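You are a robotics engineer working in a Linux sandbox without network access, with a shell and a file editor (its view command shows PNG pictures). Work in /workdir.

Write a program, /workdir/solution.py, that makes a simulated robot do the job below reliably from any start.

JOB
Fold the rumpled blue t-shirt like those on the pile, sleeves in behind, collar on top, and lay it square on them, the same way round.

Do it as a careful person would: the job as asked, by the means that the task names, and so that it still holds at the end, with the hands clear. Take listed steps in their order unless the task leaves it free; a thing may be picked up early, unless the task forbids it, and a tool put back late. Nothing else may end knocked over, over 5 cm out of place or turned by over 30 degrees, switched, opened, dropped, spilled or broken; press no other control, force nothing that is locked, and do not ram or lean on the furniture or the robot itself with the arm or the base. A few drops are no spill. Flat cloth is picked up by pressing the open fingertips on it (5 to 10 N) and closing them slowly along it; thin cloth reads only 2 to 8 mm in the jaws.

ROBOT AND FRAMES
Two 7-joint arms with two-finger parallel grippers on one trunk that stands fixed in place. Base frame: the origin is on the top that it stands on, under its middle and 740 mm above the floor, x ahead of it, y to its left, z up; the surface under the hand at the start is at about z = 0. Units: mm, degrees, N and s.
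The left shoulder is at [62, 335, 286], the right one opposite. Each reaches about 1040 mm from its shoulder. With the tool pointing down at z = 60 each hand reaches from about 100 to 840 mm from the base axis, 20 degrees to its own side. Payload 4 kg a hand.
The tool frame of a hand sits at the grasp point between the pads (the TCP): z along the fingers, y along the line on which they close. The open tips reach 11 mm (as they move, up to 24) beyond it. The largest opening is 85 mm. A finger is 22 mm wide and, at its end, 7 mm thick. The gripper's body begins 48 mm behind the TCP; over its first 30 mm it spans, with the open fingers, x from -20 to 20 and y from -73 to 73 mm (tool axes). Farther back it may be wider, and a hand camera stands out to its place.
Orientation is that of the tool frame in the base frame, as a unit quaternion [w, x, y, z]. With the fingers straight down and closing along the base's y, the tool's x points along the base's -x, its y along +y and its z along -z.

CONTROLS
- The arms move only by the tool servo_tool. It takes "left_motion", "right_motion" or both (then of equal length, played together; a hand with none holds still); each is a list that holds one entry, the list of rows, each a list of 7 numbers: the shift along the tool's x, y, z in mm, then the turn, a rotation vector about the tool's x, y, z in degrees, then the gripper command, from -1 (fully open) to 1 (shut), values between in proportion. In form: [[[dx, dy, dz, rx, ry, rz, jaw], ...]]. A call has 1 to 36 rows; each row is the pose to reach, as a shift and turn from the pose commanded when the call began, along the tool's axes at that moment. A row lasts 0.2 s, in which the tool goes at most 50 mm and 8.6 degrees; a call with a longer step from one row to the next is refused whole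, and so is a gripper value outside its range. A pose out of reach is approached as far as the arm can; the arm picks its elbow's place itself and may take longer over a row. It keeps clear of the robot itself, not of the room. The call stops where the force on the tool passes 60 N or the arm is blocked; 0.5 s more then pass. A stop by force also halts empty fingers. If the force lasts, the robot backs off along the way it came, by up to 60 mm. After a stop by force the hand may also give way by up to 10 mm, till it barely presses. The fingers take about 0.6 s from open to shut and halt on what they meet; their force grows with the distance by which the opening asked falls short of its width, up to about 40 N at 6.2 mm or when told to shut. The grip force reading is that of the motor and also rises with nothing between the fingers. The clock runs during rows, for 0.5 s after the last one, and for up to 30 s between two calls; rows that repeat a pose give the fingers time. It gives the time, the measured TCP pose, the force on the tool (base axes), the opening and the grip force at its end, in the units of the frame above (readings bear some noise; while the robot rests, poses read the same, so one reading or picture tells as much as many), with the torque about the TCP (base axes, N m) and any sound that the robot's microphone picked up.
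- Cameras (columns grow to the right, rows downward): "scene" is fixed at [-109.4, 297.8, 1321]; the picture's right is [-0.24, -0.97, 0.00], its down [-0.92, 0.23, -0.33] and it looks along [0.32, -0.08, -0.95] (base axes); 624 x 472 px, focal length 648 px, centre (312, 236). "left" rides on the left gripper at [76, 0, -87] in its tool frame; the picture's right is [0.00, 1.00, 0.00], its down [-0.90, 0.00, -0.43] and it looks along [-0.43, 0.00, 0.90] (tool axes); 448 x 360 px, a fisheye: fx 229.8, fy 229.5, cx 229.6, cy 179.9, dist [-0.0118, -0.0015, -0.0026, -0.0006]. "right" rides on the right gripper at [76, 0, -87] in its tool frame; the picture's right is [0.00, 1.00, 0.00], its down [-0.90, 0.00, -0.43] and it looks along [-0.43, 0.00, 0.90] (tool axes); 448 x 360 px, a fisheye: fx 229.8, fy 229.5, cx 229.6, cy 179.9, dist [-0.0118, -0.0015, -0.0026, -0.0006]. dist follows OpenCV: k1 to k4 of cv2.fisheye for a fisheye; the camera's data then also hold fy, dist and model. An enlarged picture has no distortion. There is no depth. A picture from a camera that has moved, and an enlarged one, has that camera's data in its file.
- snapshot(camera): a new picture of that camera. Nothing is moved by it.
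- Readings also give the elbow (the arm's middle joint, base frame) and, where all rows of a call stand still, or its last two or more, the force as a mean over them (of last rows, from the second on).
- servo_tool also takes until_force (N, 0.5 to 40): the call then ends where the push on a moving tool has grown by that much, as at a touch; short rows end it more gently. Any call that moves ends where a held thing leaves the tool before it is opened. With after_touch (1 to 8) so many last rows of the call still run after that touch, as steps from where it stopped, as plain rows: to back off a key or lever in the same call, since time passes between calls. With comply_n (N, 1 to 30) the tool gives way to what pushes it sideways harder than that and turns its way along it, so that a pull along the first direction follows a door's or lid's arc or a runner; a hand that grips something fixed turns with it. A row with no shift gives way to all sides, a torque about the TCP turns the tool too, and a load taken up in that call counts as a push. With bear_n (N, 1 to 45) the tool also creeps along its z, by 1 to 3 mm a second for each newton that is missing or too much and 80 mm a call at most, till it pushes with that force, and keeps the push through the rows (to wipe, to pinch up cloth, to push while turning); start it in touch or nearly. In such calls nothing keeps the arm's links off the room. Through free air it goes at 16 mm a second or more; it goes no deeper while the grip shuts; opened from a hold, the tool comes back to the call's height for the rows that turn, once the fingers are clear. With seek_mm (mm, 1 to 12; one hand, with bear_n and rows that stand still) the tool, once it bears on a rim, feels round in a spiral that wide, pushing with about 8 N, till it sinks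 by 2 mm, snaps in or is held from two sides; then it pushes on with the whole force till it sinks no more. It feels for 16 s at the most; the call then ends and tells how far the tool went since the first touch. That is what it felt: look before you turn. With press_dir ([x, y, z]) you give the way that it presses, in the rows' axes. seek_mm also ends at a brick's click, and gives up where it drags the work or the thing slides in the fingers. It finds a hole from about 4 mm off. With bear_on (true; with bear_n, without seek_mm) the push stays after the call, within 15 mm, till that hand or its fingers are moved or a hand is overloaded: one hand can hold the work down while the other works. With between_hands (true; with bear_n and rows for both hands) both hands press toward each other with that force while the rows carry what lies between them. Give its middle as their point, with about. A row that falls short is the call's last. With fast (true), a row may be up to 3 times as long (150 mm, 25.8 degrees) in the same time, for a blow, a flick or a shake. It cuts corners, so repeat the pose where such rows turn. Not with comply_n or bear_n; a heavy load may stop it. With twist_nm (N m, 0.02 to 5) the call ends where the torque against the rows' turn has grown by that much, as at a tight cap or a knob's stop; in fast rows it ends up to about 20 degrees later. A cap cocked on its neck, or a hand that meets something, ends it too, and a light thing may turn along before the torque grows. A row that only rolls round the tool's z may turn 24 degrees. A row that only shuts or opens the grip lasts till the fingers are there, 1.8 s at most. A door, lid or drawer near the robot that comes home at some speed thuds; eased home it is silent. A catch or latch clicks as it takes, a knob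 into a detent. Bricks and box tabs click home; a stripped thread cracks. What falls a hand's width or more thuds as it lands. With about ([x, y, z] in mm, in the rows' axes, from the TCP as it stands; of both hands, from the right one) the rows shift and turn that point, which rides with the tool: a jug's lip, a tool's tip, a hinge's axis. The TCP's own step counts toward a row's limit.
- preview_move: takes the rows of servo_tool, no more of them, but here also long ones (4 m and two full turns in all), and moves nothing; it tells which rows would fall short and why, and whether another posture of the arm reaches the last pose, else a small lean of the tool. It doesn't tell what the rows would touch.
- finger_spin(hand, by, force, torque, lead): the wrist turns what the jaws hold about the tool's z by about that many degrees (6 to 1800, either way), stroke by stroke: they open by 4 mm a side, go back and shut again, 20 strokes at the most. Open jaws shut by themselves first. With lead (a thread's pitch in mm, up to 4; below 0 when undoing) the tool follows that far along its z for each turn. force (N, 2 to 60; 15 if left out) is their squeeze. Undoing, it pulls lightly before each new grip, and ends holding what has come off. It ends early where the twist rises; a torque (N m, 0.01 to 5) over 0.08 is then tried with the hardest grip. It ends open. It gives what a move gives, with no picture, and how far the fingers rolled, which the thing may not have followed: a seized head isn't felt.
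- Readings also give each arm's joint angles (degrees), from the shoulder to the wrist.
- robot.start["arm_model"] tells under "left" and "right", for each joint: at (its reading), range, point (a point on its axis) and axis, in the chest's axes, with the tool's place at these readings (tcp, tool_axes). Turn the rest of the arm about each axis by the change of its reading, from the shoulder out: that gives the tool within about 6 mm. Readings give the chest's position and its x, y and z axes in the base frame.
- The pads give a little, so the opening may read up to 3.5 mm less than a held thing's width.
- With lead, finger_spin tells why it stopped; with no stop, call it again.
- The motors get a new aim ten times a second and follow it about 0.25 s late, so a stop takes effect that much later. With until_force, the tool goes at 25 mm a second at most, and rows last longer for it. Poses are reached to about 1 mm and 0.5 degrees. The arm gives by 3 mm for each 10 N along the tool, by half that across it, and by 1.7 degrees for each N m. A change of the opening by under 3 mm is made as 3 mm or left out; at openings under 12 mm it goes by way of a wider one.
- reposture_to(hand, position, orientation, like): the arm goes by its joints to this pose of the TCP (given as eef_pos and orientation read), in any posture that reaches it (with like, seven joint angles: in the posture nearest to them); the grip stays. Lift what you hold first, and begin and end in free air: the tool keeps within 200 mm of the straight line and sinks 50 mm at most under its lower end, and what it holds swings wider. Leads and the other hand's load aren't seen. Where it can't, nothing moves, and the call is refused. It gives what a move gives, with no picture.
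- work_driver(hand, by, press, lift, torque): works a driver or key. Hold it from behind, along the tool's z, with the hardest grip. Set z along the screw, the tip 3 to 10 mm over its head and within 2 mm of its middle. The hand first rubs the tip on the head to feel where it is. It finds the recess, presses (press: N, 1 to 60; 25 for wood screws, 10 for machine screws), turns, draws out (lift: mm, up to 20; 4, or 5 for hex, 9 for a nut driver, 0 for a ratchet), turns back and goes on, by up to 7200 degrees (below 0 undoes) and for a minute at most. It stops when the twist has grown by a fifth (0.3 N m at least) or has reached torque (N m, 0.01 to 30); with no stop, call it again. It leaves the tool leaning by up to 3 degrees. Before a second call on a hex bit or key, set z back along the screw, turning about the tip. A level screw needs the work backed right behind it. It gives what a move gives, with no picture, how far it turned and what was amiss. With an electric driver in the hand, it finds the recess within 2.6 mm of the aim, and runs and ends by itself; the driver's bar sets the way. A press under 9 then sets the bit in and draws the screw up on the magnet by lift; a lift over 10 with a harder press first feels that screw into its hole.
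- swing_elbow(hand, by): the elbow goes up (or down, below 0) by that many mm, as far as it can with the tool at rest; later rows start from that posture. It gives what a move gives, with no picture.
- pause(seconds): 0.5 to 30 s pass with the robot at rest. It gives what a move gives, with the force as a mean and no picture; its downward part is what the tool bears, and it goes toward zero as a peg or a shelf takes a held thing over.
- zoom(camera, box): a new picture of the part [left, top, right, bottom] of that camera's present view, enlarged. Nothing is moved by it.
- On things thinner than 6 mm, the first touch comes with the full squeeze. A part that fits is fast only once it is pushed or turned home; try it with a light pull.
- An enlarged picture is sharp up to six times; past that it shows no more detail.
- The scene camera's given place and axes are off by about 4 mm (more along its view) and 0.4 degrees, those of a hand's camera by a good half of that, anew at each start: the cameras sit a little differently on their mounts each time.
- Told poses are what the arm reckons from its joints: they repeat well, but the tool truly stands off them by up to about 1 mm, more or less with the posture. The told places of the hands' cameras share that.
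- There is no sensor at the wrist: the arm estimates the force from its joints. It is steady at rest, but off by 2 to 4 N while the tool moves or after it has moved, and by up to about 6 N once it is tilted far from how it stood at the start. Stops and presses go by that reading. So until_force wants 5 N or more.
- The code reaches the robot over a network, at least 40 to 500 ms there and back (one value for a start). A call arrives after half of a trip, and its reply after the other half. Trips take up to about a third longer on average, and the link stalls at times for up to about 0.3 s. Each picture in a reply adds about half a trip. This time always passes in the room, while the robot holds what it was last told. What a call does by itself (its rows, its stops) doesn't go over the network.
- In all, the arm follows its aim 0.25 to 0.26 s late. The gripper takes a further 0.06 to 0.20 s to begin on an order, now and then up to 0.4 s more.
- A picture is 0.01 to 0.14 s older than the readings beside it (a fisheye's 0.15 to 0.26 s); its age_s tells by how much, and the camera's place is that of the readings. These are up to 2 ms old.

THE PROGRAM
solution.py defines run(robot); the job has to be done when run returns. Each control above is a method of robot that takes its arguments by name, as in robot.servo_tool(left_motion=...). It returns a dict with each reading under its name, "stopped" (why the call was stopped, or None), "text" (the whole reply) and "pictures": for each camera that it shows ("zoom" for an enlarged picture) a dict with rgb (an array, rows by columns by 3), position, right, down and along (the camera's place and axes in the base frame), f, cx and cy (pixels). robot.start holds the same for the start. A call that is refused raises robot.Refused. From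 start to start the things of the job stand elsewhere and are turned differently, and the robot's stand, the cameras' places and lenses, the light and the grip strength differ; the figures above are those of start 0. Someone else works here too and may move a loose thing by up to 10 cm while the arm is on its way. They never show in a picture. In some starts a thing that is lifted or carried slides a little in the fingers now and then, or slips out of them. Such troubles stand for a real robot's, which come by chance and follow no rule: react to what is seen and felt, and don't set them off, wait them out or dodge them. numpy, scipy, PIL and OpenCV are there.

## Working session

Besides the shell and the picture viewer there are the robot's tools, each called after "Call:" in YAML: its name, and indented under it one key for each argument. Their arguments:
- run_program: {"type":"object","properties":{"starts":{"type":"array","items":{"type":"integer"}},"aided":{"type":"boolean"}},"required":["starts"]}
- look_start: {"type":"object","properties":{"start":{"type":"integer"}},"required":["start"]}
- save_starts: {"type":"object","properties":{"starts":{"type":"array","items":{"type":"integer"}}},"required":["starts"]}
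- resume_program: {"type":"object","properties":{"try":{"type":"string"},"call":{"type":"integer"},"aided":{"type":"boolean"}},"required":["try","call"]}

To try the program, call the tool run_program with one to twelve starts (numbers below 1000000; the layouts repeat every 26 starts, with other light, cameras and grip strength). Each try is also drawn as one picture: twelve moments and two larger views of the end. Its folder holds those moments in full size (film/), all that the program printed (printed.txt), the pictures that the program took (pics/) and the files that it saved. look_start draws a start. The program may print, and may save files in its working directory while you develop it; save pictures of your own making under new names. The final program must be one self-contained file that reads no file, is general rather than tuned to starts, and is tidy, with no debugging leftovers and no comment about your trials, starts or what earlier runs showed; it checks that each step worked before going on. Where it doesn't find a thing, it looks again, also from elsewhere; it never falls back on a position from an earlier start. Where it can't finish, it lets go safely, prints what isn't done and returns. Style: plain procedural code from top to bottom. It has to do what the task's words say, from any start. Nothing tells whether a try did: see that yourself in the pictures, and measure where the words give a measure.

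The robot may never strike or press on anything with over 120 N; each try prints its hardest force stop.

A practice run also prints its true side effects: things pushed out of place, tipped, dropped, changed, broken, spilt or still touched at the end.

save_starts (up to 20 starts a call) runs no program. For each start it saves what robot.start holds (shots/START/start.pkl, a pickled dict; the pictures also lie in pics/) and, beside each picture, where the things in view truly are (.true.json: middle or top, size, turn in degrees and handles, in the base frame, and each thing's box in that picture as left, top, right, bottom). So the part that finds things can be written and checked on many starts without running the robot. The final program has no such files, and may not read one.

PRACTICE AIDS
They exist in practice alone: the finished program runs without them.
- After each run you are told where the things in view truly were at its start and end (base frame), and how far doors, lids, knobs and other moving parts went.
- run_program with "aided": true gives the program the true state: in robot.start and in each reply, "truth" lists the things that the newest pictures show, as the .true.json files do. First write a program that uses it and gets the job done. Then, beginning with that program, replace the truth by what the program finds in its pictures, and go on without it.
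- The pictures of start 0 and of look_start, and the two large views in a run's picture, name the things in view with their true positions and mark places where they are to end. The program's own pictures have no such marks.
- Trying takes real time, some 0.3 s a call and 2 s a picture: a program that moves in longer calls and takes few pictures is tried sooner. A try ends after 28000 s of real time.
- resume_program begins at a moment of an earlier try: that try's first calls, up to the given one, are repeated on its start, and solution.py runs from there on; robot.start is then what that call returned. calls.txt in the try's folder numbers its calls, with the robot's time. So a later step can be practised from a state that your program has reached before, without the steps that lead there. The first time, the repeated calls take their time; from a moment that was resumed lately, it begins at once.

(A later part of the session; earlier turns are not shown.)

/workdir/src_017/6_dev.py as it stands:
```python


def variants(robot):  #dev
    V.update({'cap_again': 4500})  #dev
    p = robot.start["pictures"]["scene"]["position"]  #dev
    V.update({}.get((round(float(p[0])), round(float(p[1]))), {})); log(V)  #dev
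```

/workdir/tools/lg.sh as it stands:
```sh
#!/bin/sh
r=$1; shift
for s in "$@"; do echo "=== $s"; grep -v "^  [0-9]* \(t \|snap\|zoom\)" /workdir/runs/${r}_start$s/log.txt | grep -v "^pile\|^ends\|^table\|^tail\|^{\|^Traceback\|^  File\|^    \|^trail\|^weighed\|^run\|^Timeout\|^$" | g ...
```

```bash
cd /workdir; sed -n 330,640p src/5_job.py; cat src/6_dev.py
```

```text
    A hand that can't reach the far edge waits above while the cloth rolls out to it.
    """
    inward, span = -1j * np.sign(grips["left"].imag), abs(grips["left"] - grips["right"])
    width, sleeve = NEAR_LINE + FAR_LINE, SLEEVE_HALF - FAR_LINE
    ways = np.arange(width + 1)
    reach = {hand: ways[abs(place(pile, grips[hand] + ways * inward) - rig["base"][hand]) < 1040].max(initial=0) for hand in HANDS}
    short = max(min(reach.values()), width - sleeve)

    def at(way, z, step=35):
        return pair_leg(spanned({hand: place(pile, grips[hand] + min(way, reach[hand]) * inward) for hand in HANDS}, span), PILE_Z + z, step)

    path = [(way, 2 * width - 27 - way) for way in sorted({width - sleeve, short, width})] + [(short, short - 27)] * int(short < width)
    return ([pair_leg(gate, width + sleeve + 30) for gate in gates(placed(pile, grips, NEAR_LINE * inward))] + [at(width - sleeve, width + sleeve + 25, 40)],
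            [at(*point) for point in path + [(NARROW / 2 + 15, 40), (NARROW / 2, 25)]])


def weigh_side(side, collar_hand):
    """The cost of laying the shirt on the pile by that side fold and with that hand at the collar."""
    grips = side_grips(side, collar_hand)
    legs, ends = sum(to_pile(world["pile"], grips), []), placed(world["pile"], grips)
    now = {hand: np.nan_to_num(goal) for hand, goal in legs[0][0].items()}
    for hand, point in spots(now).items():
        now[hand][3] = heading(hand, point) + wrist_turn(hand, point, 1j * (spots(now)["left"] - spots(now)["right"]), spin_to(spots(now), ends)[hand])
    paths, worst = rows_of(now, legs[1:])
    radii = np.array([abs(ends[hand] - rig["base"][hand]) for hand in HANDS])
    lean = sum(np.hypot(*paths[hand][-1, 5:]) for hand in HANDS)
    return worst + clash(spots(now)) + 0.4 * lean + (over(radii, 900) + 0.08 * over(radii, 600)).sum()


def side_options(frame, margin=0):
    """For each side fold and each hand at the collar: the cost of carrying from frame to the pile."""
    costs = {}
    for option, cost in world["sides"].items():
        start, end = placed(frame, side_grips(*option)), placed(world["pile"], side_grips(*option))
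        for hand, spin in spin_to(start, end).items():
            cost = cost + over(abs(wrist_turn(hand, start[hand], 1j * frame[1], spin) + spin), 150)
        costs[option] = cost + pinch_cost(start, 1j * frame[1], margin) + 0.3 * over(abs(swing(start, end)), 90)
    return costs


def waist_grips(frame, edges):
    """Where each hand takes the flat shirt on the line of the fold, and the cost of reaching there."""
    across = edges[:, None] - np.arange(SHIRT_HALF - WIDE_GRIP, 110, 8)
    in_frame = 1j * across * [[1], [-1]]
    on_table = place(frame, in_frame - WAIST_LINE)
    options = []
    for hands in (HANDS, HANDS[::-1]):
        reach = pinch_cost(dict(zip(hands, (on_table[0][:, None], on_table[1]))), frame[1], 0)
        cost = reach - 0.4 * np.add.outer(*across) + 0.25 * world["doubled"][OUTWARD[hands[0]]]
        best = np.unravel_index(np.argmin(cost), cost.shape)
        options.append((cost[best], dict(zip(hands, on_table[[0, 1], best])), dict(zip(hands, in_frame[[0, 1], best])), reach[best]))
    return min(options, key=lambda option: option[0])[1:]


def plan_doubled(grips):
    """Where to lay the doubled shirt from these grips, so that a side fold can be taken."""
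    def cost(frame):
        total = path_cost(frame, grips, [70], [-100, -210, 25 - WAIST_LINE])
        total = total + 2.5 * np.minimum.reduce(list(side_options(frame, 20).values()))
        total = total + sum(crowding(place(frame, p), 35) for p in mesh([-150, -220, -FOLD_LENGTH], [-100, 100]))
        total = total + 0.3 * sum(crowding(place(frame, p), 20) for p in (73j, -73j, *mesh([-90, -230, -FOLD_LENGTH], [-SHIRT_HALF, SHIRT_HALF])))
        total = total + 0.5 * pile_cost(frame, -FOLD_LENGTH, -20, SHIRT_HALF, 20)
        total = total + sum(overhang(place(frame, p), 70) for p in mesh([70, -FOLD_LENGTH], [-SHIRT_HALF, SHIRT_HALF]))
        return total + swept_cost(frame, -FOLD_LENGTH, 50, SHIRT_HALF, 55) + 0.1 * swept_cost(frame, -290, -100, SLEEVE_HALF, 50)

    return best_frame(cost)


def fold_length(frame, points, grips):
    """Hang the flat shirt by its waist and lay it down doubled, with its hem behind."""
    goal, worst = plan_doubled(grips)
    hang = WAIST_LINE - NARROW / 2
    log("length fold", fr(frame), ri(list(points.values())), ri(list(grips.values())), "to", fr(goal), "cost %.0f" % worst)  #dev
    pinch(points, dict.fromkeys(HANDS, frame[1]), goals=placed(goal, grips, -hang))
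    lift(0, hang + 70)
    grips = tauten(grips, 40)
    carry(pair_leg(placed(goal, grips, 65), hang + 90, 55))
    lay(laying(goal, grips, ((70, hang + 35), (-hang / 2, hang / 2 - 15), (15 - hang, 25), (-hang, 20))))
    world["laid"] = goal  #dev
    return "doubled", place(goal, mesh([20, -FOLD_LENGTH - 20], [-280, 280]))


def take_hem(hand, point, way):
    """Pinch farther along a way till the jaws hold the hem under the chest too. Tells how much farther."""
    farther = 0
    while farther < 30 and rig["reading"][hand + "_opening"] < DOUBLE_FOLD:
        farther += 15
        log("hem missed", rig["reading"][hand + "_opening"])  #dev
        with suppress(RuntimeError):
            move(leg({hand: aim(gap=NARROW)}, rows=4), bear_n=5)
        gather({hand: point}, [leg({hand: aim(z=rig["state"][hand][2] + 30, gap=NARROW)}, 20), leg({hand: aim(point + farther * way)})], press=10)
    return farther


def fold_sides(frame, length):
    """Hang the doubled shirt by one side fold and lay it on the pile with both sides behind."""
    locate_pile(pile_box()[0][0])
    V["k"] = V.get("k", int(abs(frame[0]) * 10)) + 1; V.update(hemgrip=(33, 46)[V["k"] % 2], press=(7, 10)[V["k"] // 2 % 2]); log("VAR", V["hemgrip"], V["press"])  #dev
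    costs = side_options(frame)
    side, collar_hand = min(costs, key=costs.get)
    grips = side_grips(side, collar_hand, length)
    pile = place(world["pile"], (length - FOLD_LENGTH) / 2 + 3), world["pile"][1]
    log("side fold", fr(frame), side, collar_hand, "cost %.0f" % min(costs.values()), ri(list(placed(frame, grips).values())), "to", fr(pile), ri(list(placed(pile, grips).values())))  #dev
    pinch(placed(frame, grips), dict.fromkeys(HANDS, 1j * frame[1]), goals=placed(pile, grips), press=V.get("press", 9))
    grips[collar_hand] -= take_hem(collar_hand, place(frame, grips[collar_hand]), -frame[1])
    lift(-200j * side * frame[1], NEAR_LINE + SLEEVE_HALF + 40)
    grips = tauten(grips, 24)
    rig["gates"] = gates(placed(pile, grips, -1j * side * NEAR_LINE))
    there, down = to_pile(pile, grips)
    carry(*there, leg({}, rows=7))
    photo("left"); photo("right")  #dev
    lay(down)
    return "piled", None


def put_down():
    """Lower whatever is held to a free part of the table and let go. Tells where."""
    free = PLAN[::8, ::8].ravel()
    centre = free[np.argmin(crowding(free, 260) + sum(strain(hand, free, 300, 650) for hand in HANDS))]
    for attempt in range(4):
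        order = sorted(HANDS, key=lambda hand: (holds(hand), rig["state"][hand][2]))
        try:
            if attempt > 1:
                move(leg({order[0]: aim(gap=NARROW)}, rows=3))
                unwind(0)
                rig["gates"] = []
            elif attempt or max(inside(world["bench"], point) for point in spots().values()) > -BENCH_GAP:
                move(leg({hand: aim(spot(hand) + 40 * unit(centre - spot(hand)), rig["state"][hand][2] + 40) for hand in HANDS}, 20))
            come_back()
            for hand in order:
                if holds(hand) and not holds(OTHER[hand]):
                    move(leg({hand: aim(z=max(rig["state"][hand][2], 700))}))
                    move(leg({OTHER[hand]: rest(OTHER[hand])}, 80), leg({hand: aim(centre, 760, heading(hand, centre), lean=0j)}, 60),
                         leg({}, rows=3), leg({hand: aim(z=120)}, 60))
                let_go([hand], NARROW)
            break
        except RuntimeError as trouble:
            log("PUT DOWN", attempt, trouble)  #dev
            print("Stopped while putting the shirt down:", trouble)
    return centre + mesh([-250, 250], [-250, 250])


def start_over(stage, view):
    """Take the shirt up where the shaking has the best chance, and shake it out.

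    A sleeve tip is best, with the hand from which the later steps go well; then a corner of the hem; then any corner.
    Farthest from the line by which it was spread lies a sleeve tip, or the hem if both sleeves were held.
    """
    points = PLAN[view["shirt"]]
    if world.pop("heap", False) and len(points) * CELL ** 2 < HEAP_AREA and abs(points - points.mean()).max() < 230:
        holder = take_heap(view)
        return shake_out(holder, 520, OTHER[holder])
    options, ends = [], [] if stage == "doubled" else find_ends(view)
    if stage == "spread" and not ends:
        frame, span = world["held"]
        ends = [(points[np.argmin(local(frame, points).real)], int(span > 725))]
        log("   apex")  #dev
    for (end, side), hand in product([(None, 1)] + ends, HANDS):
        cost, point = corner_for(hand, view, end)
        at_end, sleeve = end is not None and abs(point - end) < 70, hand if side else OTHER[hand]
        cost += world["spread"][sleeve] + (320 if not at_end else min(world["flat"][side * OUTWARD[hand]], 200) if side else 150)
        options.append((cost, hand, point, sleeve, at_end))
        log("   option", hand, end is not None and ri(end), side, ri(point), at_end, int(cost))  #dev
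    _, hand, point, sleeve, at_end = min(options, key=lambda option: option[0])
    log("corner", hand, ri(point), "sleeve", sleeve, at_end)  #dev
    take_corner(view, hand, point)
    return shake_out(hand, 790, sleeve, at_end)


def next_step(stage, view):
    """Do the next step of the folding if the shirt lies right for it. Tells the new stage and where the shirt then lies, or None."""
    yoke, chest = view["yoke"], view["chest"]
    laid = world.pop("laid", None)  #dev
    if laid: log("expected", stage, fr(laid), *[f and (ri(local(laid, f[0])), round(bearing(f[1] / laid[1]))) for f in (yoke, chest)])  #dev
    if chest and yoke and abs(chest[0] - yoke[0]) < 15:
        chest = (chest[0] + yoke[0]) / 2, unit(chest[1] + yoke[1])
    if stage == "doubled" and (chest or yoke and face_up(view, yoke)):
        frame = chest or yoke
        length, skew = cross_fold(view, frame) or (FOLD_LENGTH, 0)
        sides = side_edges(view, frame, 300)
        log("lengths %.0f skew %.1f" % (length, skew), ri(sides))  #dev
        if abs(length - FOLD_LENGTH) < 15 and abs(skew) < 4 and sides.min() > 200:
            return fold_sides((frame[0], frame[1] * turn(skew / 2)), length)
    if stage == "flat" and chest:
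        sides = side_edges(view, chest, WAIST_LINE)
        points, grips, cost = waist_grips(chest, sides)
        log("waist", ri(sides), "cost %.0f" % cost)  #dev
        if sides.min() > 188 and sides.sum() > 430 and cost < 80:
            return fold_length(chest, points, grips)
    if stage != "doubled" and yoke and shoulders_clear(view):
        points, grips, cost = shoulder_grips(view)
        log("shoulders cost %.0f" % cost, np.sign(grips["left"].imag))  #dev
        if cost < 90:
            return lay_flat(view, points, grips)
    return None


def take_off_pile():
    """Pinch the shirt that lies on the pile at a place in easy reach, near a shoulder. Tells the hand."""
    points = place(world["pile"], mesh(np.arange(-60, -330, -20), np.arange(-100, 101, 20)))
    wish = 0.1 * abs(points - place(world["pile"], -70 + 100j)) + sum(5 * over(70, abs(points - point)) for point in world["missed"][-3:])
    costs = {hand: wish + strain(hand, points) + 30 * (hand != sleeve_hand()) for hand in HANDS}
    hand = min(HANDS, key=lambda h: costs[h].min())
    point = points[np.argmin(costs[hand])]
    log("off pile", hand, ri(point))  #dev
    world["missed"].append(point)
    unwind(20)
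    move(leg({OTHER[hand]: rest(OTHER[hand])}, 100))
    pinch({hand: point}, {hand: any_closing(hand, point, world["pile"][1] * 1j ** len(world["missed"]))}, gap=70, press=10)
    world["missed"].pop()
    return hand


def lies_square():
    """Whether the folded shirt lies square on the pile, with nothing sticking out."""
    points = place(pile_box()[0], mesh([-220, 220], [-180, 180]))
    for shift in (0, 150j, -150j):
        view = view_of(points + shift * world["pile"][1], PILE_Z + 17)
        chest = find_print(view, inside(pile_box(), PLAN) > -40)
        if chest:
            break
    photo("scene")  #dev
    farthest, most = past_pile(view)
    log("final", chest and (ri(local(world["pile"], chest[0])), round(bearing(chest[1] / world["pile"][1]), 1)), "past %.0f sticks %.0f" % (farthest, most), "creases", chest and int(creases(view, chest)))  #dev
    hand = min(HANDS, key=lambda h: abs(spot(h) - complex(*view["eye"][:2])))  #dev
    c, r, _ = pixels(photo(hand), points, PILE_Z + 15)  #dev
    rig["robot"].zoom(camera=hand, box=[max(0, int(c.min())), max(0, int(r.min())), min(447, int(c.max())), min(359, int(r.max()))])  #dev
    rig["n"] += 1; log(" ", rig["n"], "zoom", hand)  #dev
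    if not chest or creases(view, chest) > 450 * (1 + world["redone"]):
        return False
    return abs(chest[0] - world["pile"][0]) < 22 and abs(bearing(chest[1] / world["pile"][1])) < 5 and farthest < 26 and most < 16


def cap(name):  #dev
    if time.time() - rig["t0"] > V.get("cap_" + name, 1e9): raise TimeoutError("CAP")  #dev


def extra(costs):
    return {option: cost - min(costs.values()) for option, cost in costs.items()}


def weigh_hands():
    """What it costs extra to hold which side with which hand in each step, with the pile where it is."""
    world["spread"] = extra({hand: plan_spread(380, hand)[0] + 40 * (hand == "right") for hand in HANDS})
    world["sides"] = extra({(side, hand): 12 * weigh_side(side, hand) for side in (1, -1) for hand in HANDS})
    world["doubled"] = extra({side: plan_doubled(apart(side * WIDE_GRIP))[1] for side in (1, -1)})
    world["flat"] = extra({side: plan_flat(apart(side * 218, -92))[0] for side in (1, -1)})
    log("weighed", *[{k: int(v) for k, v in world[d].items()} for d in ("spread", "sides", "doubled", "flat")])  #dev


def sleeve_hand():
    return min(HANDS, key=world["spread"].get)


def job():
    """Tells what isn't done, or None."""
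    stage, points = "rumpled", survey()
    weigh_hands()
    while True:
        late = rig["reading"]["t"] > TIME_LIMIT
        try:
            if stage == "piled":
                come_back()
                if lies_square() and not (V.get("loop") and not log("SUCCESS")):
                    return None
                if late:
                    return "the shirt is on the pile, but doesn't lie neatly."
                holder = take_off_pile()
                stage, world["redone"] = "rumpled", world["redone"] + 1
                move(leg({holder: aim(z=790)}, 50))
                stage, points = shake_out(holder, 790, holder)
            view = see_shirt(points)
            photo("scene")  #dev
            if view is None:
                if lies_square():
                    return "I can't find the shirt."
                stage = "piled"
                continue
            unwind(20)
            result = next_step(stage, view)
            if late and not result:
                return "the shirt isn't folded; it lies on the table."
            stage, points = result or start_over(stage, view)
        except RuntimeError as trouble:
            log("TROUBLE", trouble)  #dev
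            print("Starting again:", trouble)
            stage, points = "piled" if stage == "piled" else "rumpled", put_down()
            if late:
                return "I was stopped and have let go of the shirt."


def run(robot):
    rig.update(robot=robot, reading=robot.start, state={}, sent={}, base={}, gates=[], dazzled=dict.fromkeys(HANDS, False))
    rig.update(t0=time.time(), n=0); world.clear(); variants(robot)  #dev
    world.update(bench=((5000, 1), 0, 0), heap=True, missed=[], redone=0)
    for hand in HANDS:
        base = np.add(robot.start["arm_model"][hand]["point"][0], robot.start["chest position"])
        rig["base"][hand], rig["state"][hand] = complex(*base[:2]), aim(yaw=0, gap=OPEN)
        resync(hand)
    try:
        undone = job()
    except RuntimeError as trouble:
        undone = "the shirt isn't folded: %s." % trouble
    except Exception:  #dev
        log(traceback.format_exc()); undone = "EXC " + traceback.format_exc()[-100:]  #dev
    print("Not done: " + undone if undone else "The shirt lies folded on the pile.")


def variants(robot):  #dev
    V.update({'cap_all': 5700, 'loop': 1})  #dev
    p = robot.start["pictures"]["scene"]["position"]  #dev
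    V.update({}.get((round(float(p[0])), round(float(p[1]))), {})); log(V)  #dev
```

```bash
cd /workdir; tools/lg.sh 018 38 34 52 61 | grep -v "option\|past \|sleeve [-1]" | cut -c1-200
```

```text
=== 38
yoke [147,-159]@-143.9 miss 11.6 next 11.6 filled 0.93 dip 6 chord 104 [[-46,-110],[-57,94]] 0
heap right [218,-73]
tip [294,-85] hang 369
   turns [53,180,15]
tip [411,-146] hang 795
spread left [300,-296]@-147.5 -1 cost 27
taut 836 from 685, grips 2
   steered 5 ['[-9,-4]', '[1,0]']
yoke [438,32]@78.7 miss 1.5 next 9.2 filled 1.00 dip 17 chord 144 [[-36,-137],[-32,138]] 0
   clear [1.  1.3] 1.0
shoulders cost 0 -1.0
lay flat [438,32]@78.7 down [[632,-107],[202,-11]] [[-92,219],[-92,-219]] to [234,-330]@-120.0 cost 152 run 430 left -1.0
taut 495 from 440, grips 439
   steered 7 ['[-1,1]', '[0,0]']
yoke [393,193]@72.5 miss 11.1 next 12.8 filled 0.95 dip -1 chord 125 [[-22,-133],[-71,83]] [-384,-54]
print [241,-358]@-117.0 140 0.91
expected flat [234,-330]@-120.0 None ('[21,20]', 3)
waist [233,202] cost 0
length fold [241,-358]@-117.0 [[589,-138],[243,39]] [[0,210],[0,-179]] to [206,80]@137.0 cost 184
taut 430 from 395, grips 389
yoke [200,82]@136.7 miss 1.3 next 9.9 filled 1.00 dip 14 chord 146 [[-30,-140],[-28,141]] [-185,-3]
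print [196,85]@137.5 140 0.92
expected doubled [206,80]@137.0 ('[6,2]', 0) ('[10,3]', 0)
lengths 356 skew -0.6 [245,246]
VAR 46 10
side fold [198,83]@136.8 1 left cost 6 [[172,-96],[340,-254]] to [651,-252]@39.7 [[476,-204],[299,-351]]
   turns [180,181,235]
   turns [166,181,181]
   turns [170,185,185]
taut 243 from 224, grips 230
print [662,-257]@40.0 140 0.91
SUCCESS
off pile left [527,-226]
tip [287,17] hang 432
   turns [614,592,15]
   OFF left [1,0,6] 4.7 ['stopped in row 29 (left hand): the force on the tool passed its limit at 60 N (the readings are from after the stop); the commanded pose is now 
   OFF right [-30,321,225] 41.0 ['stopped in row 29 (left hand): the force on the tool passed its limit at 60 N (the readings are from after the stop); the commanded pose
TROUBLE stopped in row 29 (left hand): the force on the tool passed its limit at 60 N (the readings are from after the stop); the commanded pose is now the measured one
yoke [292,-158]@-104.5 miss 13.7 next 14.2 filled 0.85 dip 14 chord 94 [[-29,-113],[-64,74]] 0
corner left [342,75] sleeve left False
tip [335,-119] hang 586
   turns [58,15,61]
tip [313,76] hang 755
spread left [310,-304]@-146.5 -1 cost 24
taut 780 from 645, grips 2
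yoke [419,23]@118.5 miss 12.5 next 13.1 filled 0.82 dip -2 chord 137 [[-74,-76],[-2,114]] 0
corner left [478,42] sleeve left True
tip [453,-96] hang 806
spread left [300,-284]@-149.0 -1 cost 35
taut 815 from 692, grips 2
yoke [432,49]@72.6 miss 0.5 next 10.1 filled 1.00 dip 17 chord 144 [[-33,-138],[-28,140]] [-170,5]
print [437,61]@72.0 140 0.89
   clear [1.2 2.4] 1.0
shoulders cost 0 1.0
lay flat [432,49]@72.6 up [[620,-101],[194,39]] [[-92,-220],[-92,220]] to [566,-304]@-43.0 cost 147 run 430 left 1.0
taut 490 from 450, grips 439
   steered 5 ['[2,-1]', '[36,0]']
=== 34
yoke [265,-190]@-74.9 miss 11.6 next 12.7 filled 0.93 dip 6 chord 97 [[-36,-112],[-31,112]] 0
heap right [226,-95]
tip [166,-76] hang 428
tip [310,-205] hang 771
spread left [304,-302]@-146.5 -1 cost 19
taut 793 from 665, grips 2
yoke [408,19]@75.5 miss 3.4 next 8.5 filled 1.00 dip 11 chord 137 [[-34,-134],[-30,136]] 0
yoke [408,18]@75.4 miss 3.5 next 8.9 filled 1.00 dip 11 chord 139 [[-34,-135],[-30,136]] 0
   clear [1.6 2.4] 1.0
shoulders cost 0 -1.0
lay flat [408,18]@75.4 down [[603,-119],[173,-6]] [[-92,220],[-92,-220]] to [180,-360]@-135.0 cost 53 run 480 left -1.0
taut 491 from 447, grips 440
yoke [194,5]@106.9 miss 11.7 next 14.4 filled 1.00 dip 23 chord 110 [[34,-122],[-9,129]] [-234,-44]
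print [176,-348]@-132.0 140 0.85
expected flat [180,-360]@-135.0 None ('[-6,-11]', 3)
waist [246,191] cost 0
length fold [176,-348]@-132.0 [[579,-234],[288,28]] [[0,223],[0,-168]] to [264,32]@130.0 cost 76
taut 421 from 386, grips 391
yoke [238,42]@129.4 miss 2.2 next 6.6 filled 1.00 dip 14 chord 146 [[-28,-140],[-31,140]] [-189,3]
print [231,36]@131.5 140 0.91
expected doubled [264,32]@130.0 ('[24,14]', -1) ('[24,23]', 1)
lengths 377 skew -0.7 [246,231]
VAR 33 7
side fold [234,39]@130.1 1 left cost 4 [[206,-159],[349,-329]] to [595,-373]@46.7 [[396,-368],[243,-529]]
taut 238 from 219, grips 222
print [591,-367]@51.0 140 0.88
SUCCESS
off pile right [475,-355]
tip [258,58] hang 619
tip [268,-103] hang 693
tip [295,-75] hang 673
tip [337,-112] hang 708
spread right [322,-396]@-138.5 -1 cost 50
taut 693 from 598, grips 2
yoke [627,-243]@17.6 miss 11.9 next 13.2 filled 0.93 dip -4 chord 146 [[-14,-146],[-72,85]] 0
   apex
corner right [598,-182] sleeve left True
tip [289,66] hang 749
spread left [310,-312]@-146.5 -1 cost 17
taut 822 from 637, grips 2
yoke [695,-342]@-10.4 miss 5.5 next 8.4 filled 1.00 dip 15 chord 145 [[-4,-145],[-31,140]] [-177,50]
print [714,-277]@-6.5 140 0.68
print [714,-275]@-7.0 182 0.66
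   clear [8.2 1.2] 1.0
corner left [550,12] sleeve left True
=== 52
yoke [171,55]@-138.1 miss 11.1 next 11.4 filled 0.93 dip 2 chord 98 [[-35,-112],[-31,112]] 0
heap right [239,134]
tip [288,173] hang 475
tip [285,17] hang 717
spread left [180,184]@177.0 -1 cost 0
taut 714 from 607, grips 2
yoke [297,224]@-5.9 miss 8.4 next 10.4 filled 0.65 dip 8 chord 152 [[18,-148],[-32,143]] 0
PILE MOVED
yoke [297,228]@-6.1 miss 8.0 next 9.1 filled 0.60 dip 9 chord 140 [[18,-142],[-33,136]] 0
   apex
corner right [292,-58] sleeve left True
tip [359,30] hang 655
   turns [106,220,15]
tip [260,-19] hang 746
spread left [184,196]@174.5 -1 cost 1
taut 793 from 636, grips 2
yoke [156,262]@174.0 miss 10.7 next 11.5 filled 0.76 dip 15 chord 162 [[4,-154],[-15,150]] [-139,23]
print [109,211]@-163.5 140 0.59
print [110,204]@-163.5 182 0.57
   apex
corner left [420,118] sleeve left True
tip [67,-40] hang 800
   OFF right [0,0,75] 0.4 ["right hand out of reach, approached as far as the arm can: row 8 (row 8: the arm would meet the robot's body; short by 23.0 mm and 0.0 degrees
tip [73,-19] hang 784
   OFF right [0,0,62] 0.4 ["right hand out of reach, approached as far as the arm can: row 8 (row 8: the arm would meet the robot's body; short by 11.0 mm and 0.0 degrees
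tip [77,-15] hang 780
   OFF right [0,0,74] 0.3 ["right hand out of reach, approached as far as the arm can: row 8 (row 8: the arm would meet the robot's body; short by 22.0 mm and 0.0 degrees
tip [68,-8] hang 776
   OFF right [0,0,100] 0.2 ["right hand out of reach, approached as far as the arm can: row 8 (row 8: the arm would meet the robot's body; short by 48.0 mm and 0.0 degree
tip [68,-3] hang 772
   OFF right [-1,0,95] 0.3 ["right hand out of reach, approached as far as the arm can: row 8 (row 8: the arm would meet the robot's body; short by 43.0 mm and 0.0 degree
tip [65,-3] hang 773
   OFF right [0,-1,104] 0.3 ["right hand out of reach, approached as far as the arm can: row 8 (row 8: the arm would meet the robot's body; short by 52.0 mm and 0.0 degre
TROUBLE the shirt doesn't hang out
yoke [251,12]@-98.6 miss 8.5 next 12.6 filled 1.00 dip 8 chord 119 [[-53,-108],[-58,104]] 0
corner left [310,15] sleeve left False
tip [291,-10] hang 557
tip [351,162] hang 610
tip [224,70] hang 690
spread left [176,184]@178.0 -1 cost 0
taut 660 from 580, grips 2
yoke [551,407]@47.5 miss 9.7 next 10.2 filled 1.00 dip -6 chord 131 [[-51,-120],[-52,119]] 0
   apex
corner right [600,135] sleeve left True
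tip [175,65] hang 650
tip [260,-5] hang 736
spread left [184,194]@175.0 -1 cost 0
taut 750 from 626, grips 2
yoke [461,354]@27.8 miss 2.3 next 9.5 filled 1.00 dip 14 chord 146 [[-36,-136],[-30,140]] 0
   clear [2.1 1.1] 1.0
shoulders cost 0 -1.0
lay flat [461,354]@27.8 down [[484,116],[279,512]] [[-92,220],[-92,-220]] to [22,264]@173.0 cost 26 run 480 left -1.0
=== 61
yoke [68,141]@174.2 miss 8.3 next 10.8 filled 0.91 dip 3 chord 108 [[-42,-115],[-41,112]] [-151,60]
heap right [173,151]
tip [312,231] hang 485
tip [238,-34] hang 762
spread left [126,216]@170.0 -1 cost 21
taut 825 from 652, grips 2
yoke [426,445]@34.7 miss 2.0 next 9.3 filled 1.00 dip 15 chord 145 [[-35,-136],[-37,135]] 0
   clear [3.  2.3] 1.0
shoulders cost 0 -1.0
lay flat [426,445]@34.7 down [[479,212],[220,563]] [[-92,219],[-92,-219]] to [18,266]@174.0 cost 46 run 430 left -1.0
taut 473 from 433, grips 438
yoke [98,366]@172.2 miss 11.5 next 12.5 filled 1.00 dip 7 chord 145 [[-8,-145],[-7,147]] [-110,128]
print [7,246]@174.0 140 0.60
print [-6,230]@180.0 182 0.67
expected flat [18,266]@174.0 None None
corner right [115,-22] sleeve left True
tip [384,221] hang 774
spread left [126,216]@170.0 -1 cost 21
taut 758 from 663, grips 2
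yoke [297,-53]@-52.1 miss 7.2 next 7.7 filled 1.00 dip 4 chord 126 [[-19,-133],[-31,128]] 0
corner right [465,282] sleeve left True
tip [331,282] hang 794
spread left [130,224]@170.0 -1 cost 27
taut 808 from 684, grips 2
yoke [361,-58]@-45.4 miss 1.4 next 9.4 filled 1.00 dip 12 chord 139 [[-32,-136],[-29,137]] [-183,8]
print [370,-51]@-43.0 140 0.87
   clear [1.8 1.6] 1.0
shoulders cost 3 1.0
lay flat [361,-58]@-45.4 up [[187,-142],[468,154]] [[-66,-179],[-92,219]] to [556,14]@-37.0 cost 123 run 380 left 1.0
taut 427 from 404, grips 399
PILE MOVED
yoke [179,21]@-151.4 miss 10.8 next 11.8 filled 1.00 dip 19 chord 124 [[10,-132],[-17,134]] [-272,19]
print [578,23]@-34.5 140 0.90
expected flat [556,14]@-37.0 None ('[12,21]', 3)
waist [236,200] cost 0
length fold [578,23]@-34.5 [[407,399],[186,78]] [[0,213],[0,-177]] to [504,276]@46.5 cost 111
taut 427 from 392, grips 390
yoke [513,281]@46.6 miss 1.3 next 7.3 filled 1.00 dip 15 chord 143 [[-31,-138],[-29,140]] [-188,11]
print [504,288]@47.5 140 0.91
expected doubled [504,276]@46.5 ('[10,-3]', 0) ('[9,9]', 1)
lengths 349 skew -2.3 [246,246]
VAR 46 10
side fold [508,285]@45.9 1 left cost 15 [[331,316],[173,154]] to [-133,-327]@-39.0 [[-117,-148],[-293,-6]]
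taut 235 from 222, grips 226
   turns [100,162,110]
print [-129,-332]@-36.0 140 0.91
off pile right [-226,-354]
tip [349,63] hang 432
   turns [738,69,31]
tip [269,-46] hang 580
tip [321,244] hang 766
spread right [140,254]@169.0 -1 cost 29
```

```bash
cd /workdir; tools/lg.sh 018 55 57 75 50 | grep -v "option\|past \|sleeve [-1]" | cut -c1-200
```

```text
=== 55
yoke [107,32]@-142.9 miss 10.9 next 11.0 filled 0.91 dip 1 chord 104 [[-28,-118],[-44,109]] [-150,61]
heap right [175,113]
tip [259,262] hang 486
tip [205,-69] hang 792
spread left [126,220]@170.0 -1 cost 25
taut 814 from 682, grips 2
yoke [467,401]@26.5 miss 2.0 next 6.7 filled 1.00 dip 16 chord 140 [[-33,-136],[-31,136]] 0
   clear [2.1 1.7] 1.0
shoulders cost 0 -1.0
lay flat [467,401]@26.5 down [[493,165],[293,563]] [[-92,220],[-92,-220]] to [14,266]@175.0 cost 46 run 430 left -1.0
taut 484 from 445, grips 440
yoke [105,-30]@-145.4 miss 11.7 next 12.4 filled 0.95 dip -1 chord 87 [[-42,-105],[-62,85]] [-240,-171]
print [15,250]@178.5 140 0.90
expected flat [14,266]@175.0 None ('[-2,16]', 3)
waist [233,209] cost 0
length fold [15,250]@178.5 [[363,31],[373,427]] [[0,210],[0,-186]] to [224,256]@139.5 cost 215
taut 432 from 397, grips 396
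PILE MOVED
yoke [197,253]@143.1 miss 1.1 next 9.6 filled 1.00 dip 16 chord 147 [[-32,-140],[-28,142]] [-186,2]
print [194,253]@142.0 140 0.91
expected doubled [224,256]@139.5 ('[19,20]', 4) ('[21,22]', 2)
lengths 371 skew -2.5 [245,239]
VAR 33 10
side fold [195,253]@141.3 1 left cost 56 [[197,60],[375,-82]] to [-86,-306]@-53.1 [[-40,-119],[-177,63]]
   turns [427,442,489]
   turns [427,468,574]
   turns [427,469,442]
   turns [427,465,442]
   turns [427,442,442]
hem missed 5.3
   turns [593,608,641]
   steered 98 ['[8,-8]', '[13,-11]']
taut 223 from 216, grips 213
   turns [105,175,114]
   turns [156,88,894]
print [-87,-302]@-55.0 140 0.88
off pile right [-206,-313]
tip [336,110] hang 689
   turns [991,129,15]
tip [282,-4] hang 732
spread right [136,252]@169.5 -1 cost 27
taut 765 from 620, grips 2
yoke [400,12]@-44.9 miss 1.3 next 9.7 filled 1.00 dip 15 chord 146 [[-30,-141],[-26,142]] [-163,18]
print [421,7]@-45.0 140 0.84
   clear [1.  1.1] 1.0
shoulders cost 0 1.0
lay flat [400,12]@-44.9 up [[181,-88],[512,226]] [[-92,-219],[-92,219]] to [580,-32]@-44.5 cost 134 run 380 left 1.0
taut 493 from 459, grips 439
PILE MOVED
yoke [642,257]@47.3 miss 10.3 next 12.3 filled 1.00 dip 6 chord 165 [[-67,-113],[1,158]] [-225,20]
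print [611,-27]@-42.5 140 0.91
expected flat [580,-32]@-44.5 None ('[19,25]', 2)
waist [246,222] cost 2
length fold [611,-27]@-42.5 [[495,370],[215,65]] [[0,215],[0,-199]] to [496,290]@45.0 cost 208
taut 452 from 417, grips 414
yoke [503,303]@46.4 miss 1.1 next 7.6 filled 1.00 dip 14 chord 140 [[-33,-135],[-28,139]] [-188,8]
print [498,308]@46.0 140 0.92
expected doubled [496,290]@45.0 ('[14,5]', 1) ('[14,11]', 1)
lengths 366 skew 1.0 [246,242]
VAR 46 10
side fold [501,305]@46.7 1 left cost 26 [[307,317],[156,157]] to [-86,-296]@-53.3 [[-40,-107],[-172,69]]
=== 57
PILE MOVED
yoke [190,-208]@-115.5 miss 9.0 next 11.3 filled 0.91 dip 3 chord 102 [[-31,-118],[-41,108]] 0
heap right [216,-104]
tip [197,-25] hang 458
tip [205,-38] hang 771
spread left [138,-414]@174.0 -1 cost 45
taut 791 from 655, grips 2
yoke [414,-213]@37.9 miss 2.6 next 9.1 filled 1.00 dip 15 chord 143 [[-36,-136],[-30,139]] 0
yoke [414,-212]@37.3 miss 2.3 next 8.5 filled 1.00 dip 15 chord 140 [[-34,-135],[-30,137]] 0
   clear [2.  1.6] 1.0
shoulders cost 0 -1.0
lay flat [414,-212]@37.3 down [[485,-440],[211,-89]] [[-92,220],[-92,-220]] to [14,-266]@-175.0 cost 140 run 430 left -1.0
taut 483 from 442, grips 439
yoke [379,-26]@99.0 miss 11.6 next 14.0 filled 1.00 dip 7 chord 143 [[-33,-130],[9,146]] [-211,218]
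print [11,-280]@-175.5 140 0.60
print [-3,-287]@-172.5 182 0.78
expected flat [14,-266]@-175.0 None ('[18,20]', 2)
waist [230,203] cost 0
length fold [-3,-287]@-172.5 [[375,-446],[325,-62]] [[0,207],[0,-180]] to [150,256]@171.0 cost 388
taut 422 from 387, grips 387
yoke [131,258]@168.9 miss 1.7 next 10.7 filled 1.00 dip 12 chord 147 [[-39,-135],[-29,140]] [-184,1]
print [122,245]@173.0 140 0.92
expected doubled [150,256]@171.0 ('[19,1]', -2) ('[26,15]', 2)
lengths 372 skew -1.6 [238,246]
VAR 33 7
side fold [122,245]@172.2 1 left cost 27 [[224,81],[448,50]] to [344,-615]@0.3 [[220,-467],[-7,-468]]
hem missed 4.5
hem missed 4.8
   turns [124,179,139]
taut 198 from 195, grips 197
   OFF left [-3,-158,354] 55.4 ['left hand out of reach, approached as far as the arm can: row 6 (row 6: the arm would meet the other arm; short by 11.0 mm and 2.0 degree
   OFF right [4,-176,364] 12.9 ['left hand out of reach, approached as far as the arm can: row 6 (row 6: the arm would meet the other arm; short by 11.0 mm and 2.0 degree
TROUBLE the left arm fell short
yoke [286,-12]@97.5 miss 11.5 next 12.8 filled 0.73 dip 6 chord 85 [[-67,-75],[-41,88]] 0
corner left [160,-160] sleeve left False
tip [177,-10] hang 757
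tip [261,58] hang 772
spread left [138,-414]@174.0 -1 cost 45
taut 747 from 662, grips 2
yoke [384,-494]@19.6 miss 10.9 next 12.2 filled 0.98 dip 12 chord 146 [[-71,-90],[-2,147]] 0
   apex
corner right [395,-560] sleeve right True
tip [301,103] hang 774
spread right [134,-254]@-169.0 -1 cost 115
taut 826 from 664, grips 2
yoke [365,14]@51.1 miss 0.2 next 10.7 filled 1.00 dip 17 chord 141 [[-28,-137],[-31,137]] [-185,0]
print [364,17]@52.0 140 0.92
   clear [3. 2.] 1.0
shoulders cost 0 1.0
lay flat [365,14]@51.1 up [[493,-186],[138,84]] [[-92,-219],[-92,219]] to [606,-162]@10.0 cost 150 run 380 left 1.0
taut 499 from 451, grips 438
   steered 10 ['[0,-1]', '[-1,0]']
   steered 8 ['[0,-1]', '[-1,0]']
yoke [564,-185]@2.7 miss 13.3 next 14.0 filled 1.00 dip 8 chord 163 [[-12,-155],[-8,155]] [-121,-8]
print [628,-172]@9.0 140 0.91
expected flat [606,-162]@10.0 None ('[20,-14]', -1)
waist [221,229] cost 0
length fold [628,-172]@9.0 [[247,-32],[310,-431]] [[0,198],[0,-206]] to [476,-126]@13.5 cost 0
taut 437 from 402, grips 404
yoke [494,-146]@11.8 miss 0.7 next 9.7 filled 1.00 dip 18 chord 143 [[-34,-135],[-30,139]] [-187,12]
print [491,-139]@11.0 140 0.92
expected doubled [476,-126]@13.5 ('[13,-24]', -2) ('[12,-16]', -2)
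lengths 365 skew 2.4 [246,240]
VAR 46 7
side fold [493,-143]@12.6 1 left cost 0 [[341,-24],[125,-72]] to [341,-617]@-0.3 [[219,-467],[-1,-466]]
   steered 17 ['[0,0]', '[0,0]']
taut 231 from 221, grips 221
   steered 15 ['[-5,0]', '[20,-3]']
=== 75
PILE MOVED
yoke [89,11]@136.2 miss 11.5 next 12.4 filled 0.91 dip 6 chord 102 [[-51,-103],[-60,90]] 0
heap right [180,-56]
tip [127,-50] hang 459
tip [207,90] hang 684
tip [377,-39] hang 669
tip [282,-63] hang 725
spread left [138,-414]@174.0 -1 cost 44
taut 764 from 612, grips 2
yoke [467,-227]@35.7 miss 1.9 next 9.3 filled 1.00 dip 15 chord 142 [[-30,-139],[-29,139]] 0
   clear [1.  1.1] 1.0
shoulders cost 0 -1.0
lay flat [467,-227]@35.7 down [[534,-457],[268,-95]] [[-92,220],[-92,-220]] to [14,-266]@-175.0 cost 149 run 430 left -1.0
taut 499 from 456, grips 439
yoke [68,-35]@-177.4 miss 13.3 next 13.5 filled 0.85 dip 4 chord 94 [[-51,-96],[-6,121]] [-112,231]
print [-4,-275]@-173.0 140 0.71
print [-6,-278]@-172.5 182 0.86
expected flat [14,-266]@-175.0 None ('[21,10]', 2)
waist [238,199] cost 0
length fold [-6,-278]@-172.5 [[373,-445],[322,-57]] [[0,215],[0,-176]] to [136,62]@169.5 cost 342
taut 424 from 389, grips 391
PILE MOVED
yoke [118,62]@170.0 miss 0.7 next 9.7 filled 1.00 dip 18 chord 143 [[-29,-139],[-28,139]] [-191,3]
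print [117,57]@170.5 140 0.92
expected doubled [136,62]@169.5 ('[18,4]', 0) ('[18,9]', 1)
lengths 356 skew 0.0 [246,234]
VAR 46 7
side fold [117,59]@170.2 1 left cost 95 [[194,-105],[421,-144]] to [280,-600]@-7.7 [[197,-439],[-31,-408]]
hem missed 4.4
taut 221 from 212, grips 215
   steered 6 ['[-29,-8]', '[0,2]']
   OFF left [-20,-80,77] 24.4 ["left hand out of reach, approached as far as the arm can: row 20 (row 20: the arm would meet the robot's body; short by 4.0 mm and 0.0 deg
   OFF right [-3,-71,71] 20.1 ["left hand out of reach, approached as far as the arm can: row 20 (row 20: the arm would meet the robot's body; short by 4.0 mm and 0.0 deg
TROUBLE the left arm fell short
   OFF left [-340,-231,-196] 57.5 ['left hand out of reach, approached as far as the arm can: row 2 (row 2: the arm would meet the other arm; short by 33.0 mm and 3.0 deg
   OFF right [-409,-52,-155] 53.9 ['left hand out of reach, approached as far as the arm can: row 2 (row 2: the arm would meet the other arm; short by 33.0 mm and 3.0 deg
PUT DOWN 0 the left arm fell short
   turns [151,166,166]
   OFF left [-9,-32,-36] 3.5 ['left hand out of reach, approached as far as the arm can: row 1 (row 1: the arm would meet the other arm; short by 11.0 mm and 1.0 degrees)
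   OFF right [-17,-21,-27] 0.0 ['left hand out of reach, approached as far as the arm can: row 1 (row 1: the arm would meet the other arm; short by 11.0 mm and 1.0 degree
   OFF left [-338,-226,-189] 57.8 ['left hand out of reach, approached as far as the arm can: row 1 (row 1: the arm would meet the other arm; short by 38.0 mm and 4.0 deg
   OFF right [-401,-42,-120] 55.1 ['left hand out of reach, approached as far as the arm can: row 1 (row 1: the arm would meet the other arm; short by 38.0 mm and 4.0 deg
PUT DOWN 1 the left arm fell short
   OFF left [1,-2,-176] 12.5 ['left hand out of reach, approached as far as the arm can: row 1 (row 1: the arm would meet the other arm; short by 44.0 mm and 3.0 degrees)
yoke [355,-123]@-7.5 miss 14.0 next 15.2 filled 0.89 dip -2 chord 107 [[-62,-95],[-50,105]] 0
corner left [165,-105] sleeve left False
tip [266,25] hang 715
tip [276,93] hang 768
spread left [138,-414]@174.0 -1 cost 44
taut 790 from 658, grips 2
yoke [444,-240]@39.2 miss 1.4 next 9.4 filled 1.00 dip 17 chord 142 [[-32,-138],[-31,137]] 0
   clear [1.3 1.7] 1.0
shoulders cost 0 -1.0
lay flat [444,-240]@39.2 down [[522,-466],[235,-128]] [[-92,219],[-92,-219]] to [14,-266]@-175.0 cost 149 run 430 left -1.0
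taut 483 from 444, grips 439
yoke [70,-58]@-178.3 miss 13.4 next 13.4 filled 0.93 dip 3 chord 156 [[-46,-125],[-4,153]] [-111,223]
print [-5,-299]@-172.0 140 0.74
print [-6,-301]@-171.5 182 0.84
expected flat [14,-266]@-175.0 None ('[23,34]', 3)
waist [234,206] cost 0
length fold [-6,-301]@-171.5 [[375,-458],[317,-68]] [[0,211],[0,-183]] to [140,276]@166.5 cost 398
taut 433 from 398, grips 394
=== 50
yoke [248,-32]@88.2 miss 8.7 next 14.2 filled 0.89 dip 6 chord 100 [[-34,-113],[-36,110]] 0
heap right [265,-134]
tip [294,41] hang 485
tip [277,-207] hang 769
spread left [142,-258]@-168.0 -1 cost 2
taut 797 from 659, grips 2
yoke [400,-5]@57.4 miss 1.8 next 9.1 filled 1.00 dip 15 chord 140 [[-34,-135],[-28,139]] 0
   clear [1.6 6.7] 1.0
corner right [588,-335] sleeve right True
tip [278,37] hang 751
spread right [136,-254]@-169.0 -1 cost 10
taut 824 from 639, grips 2
PILE MOVED
yoke [451,-465]@-37.0 miss 2.4 next 9.5 filled 1.00 dip 13 chord 146 [[-38,-137],[-35,137]] 0
   clear [1.6 2.6] 1.0
shoulders cost 0 -1.0
lay flat [451,-465]@-37.0 down [[237,-570],[507,-233]] [[-92,219],[-92,-219]] to [12,-286]@-176.0 cost 0 run 480 left -1.0
taut 468 from 428, grips 438
yoke [83,-332]@179.9 miss 10.4 next 12.5 filled 1.00 dip 15 chord 85 [[3,-117],[0,116]] [-104,-61]
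print [378,-264]@-12.5 140 0.34
print [378,-266]@-11.5 182 0.44
expected flat [12,-286]@-176.0 None None
corner left [110,-38] sleeve left False
tip [319,-212] hang 778
tip [248,90] hang 797
spread left [146,-256]@-167.5 -1 cost 2
taut 759 from 684, grips 2
yoke [320,35]@59.6 miss 4.4 next 8.3 filled 1.00 dip 8 chord 130 [[-30,-132],[-33,129]] 0
yoke [321,35]@59.8 miss 4.4 next 7.5 filled 1.00 dip 9 chord 133 [[-32,-132],[-33,130]] 0
   clear [2.2 5.5] 0.9545454545454546
corner right [540,-272] sleeve right True
tip [304,120] hang 805
spread right [146,-254]@-167.5 -1 cost 15
taut 815 from 698, grips 2
PILE MOVED
yoke [473,-438]@-36.9 miss 1.9 next 9.5 filled 1.00 dip 15 chord 148 [[-31,-142],[-33,139]] 0
   clear [1.1 2.3] 1.0
shoulders cost 0 -1.0
lay flat [473,-438]@-36.9 down [[267,-563],[532,-205]] [[-92,220],[-92,-220]] to [12,-286]@-176.0 cost 0 run 480 left -1.0
taut 476 from 440, grips 439
yoke [79,-333]@179.3 miss 9.4 next 12.3 filled 1.00 dip 24 chord 90 [[-5,-119],[5,119]] [-104,-65]
print [360,-290]@3.0 140 0.46
print [375,-305]@-6.5 182 0.51
yoke [79,-331]@178.5 miss 10.0 next 12.1 filled 1.00 dip 24 chord 90 [[-2,-120],[4,120]] [-102,-63]
print [361,-293]@2.5 140 0.46
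print [374,-315]@-7.0 182 0.50
expected flat [12,-286]@-176.0 None None
corner left [105,-22] sleeve left False
tip [375,-165] hang 752
   turns [20,15,16]
tip [242,85] hang 797
spread left [146,-256]@-167.5 -1 cost 2
taut 807 from 687, grips 2
yoke [298,-39]@-14.7 miss 10.0 next 10.7 filled 1.00 dip 5 chord 148 [[-58,-119],[-61,104]] 0
```

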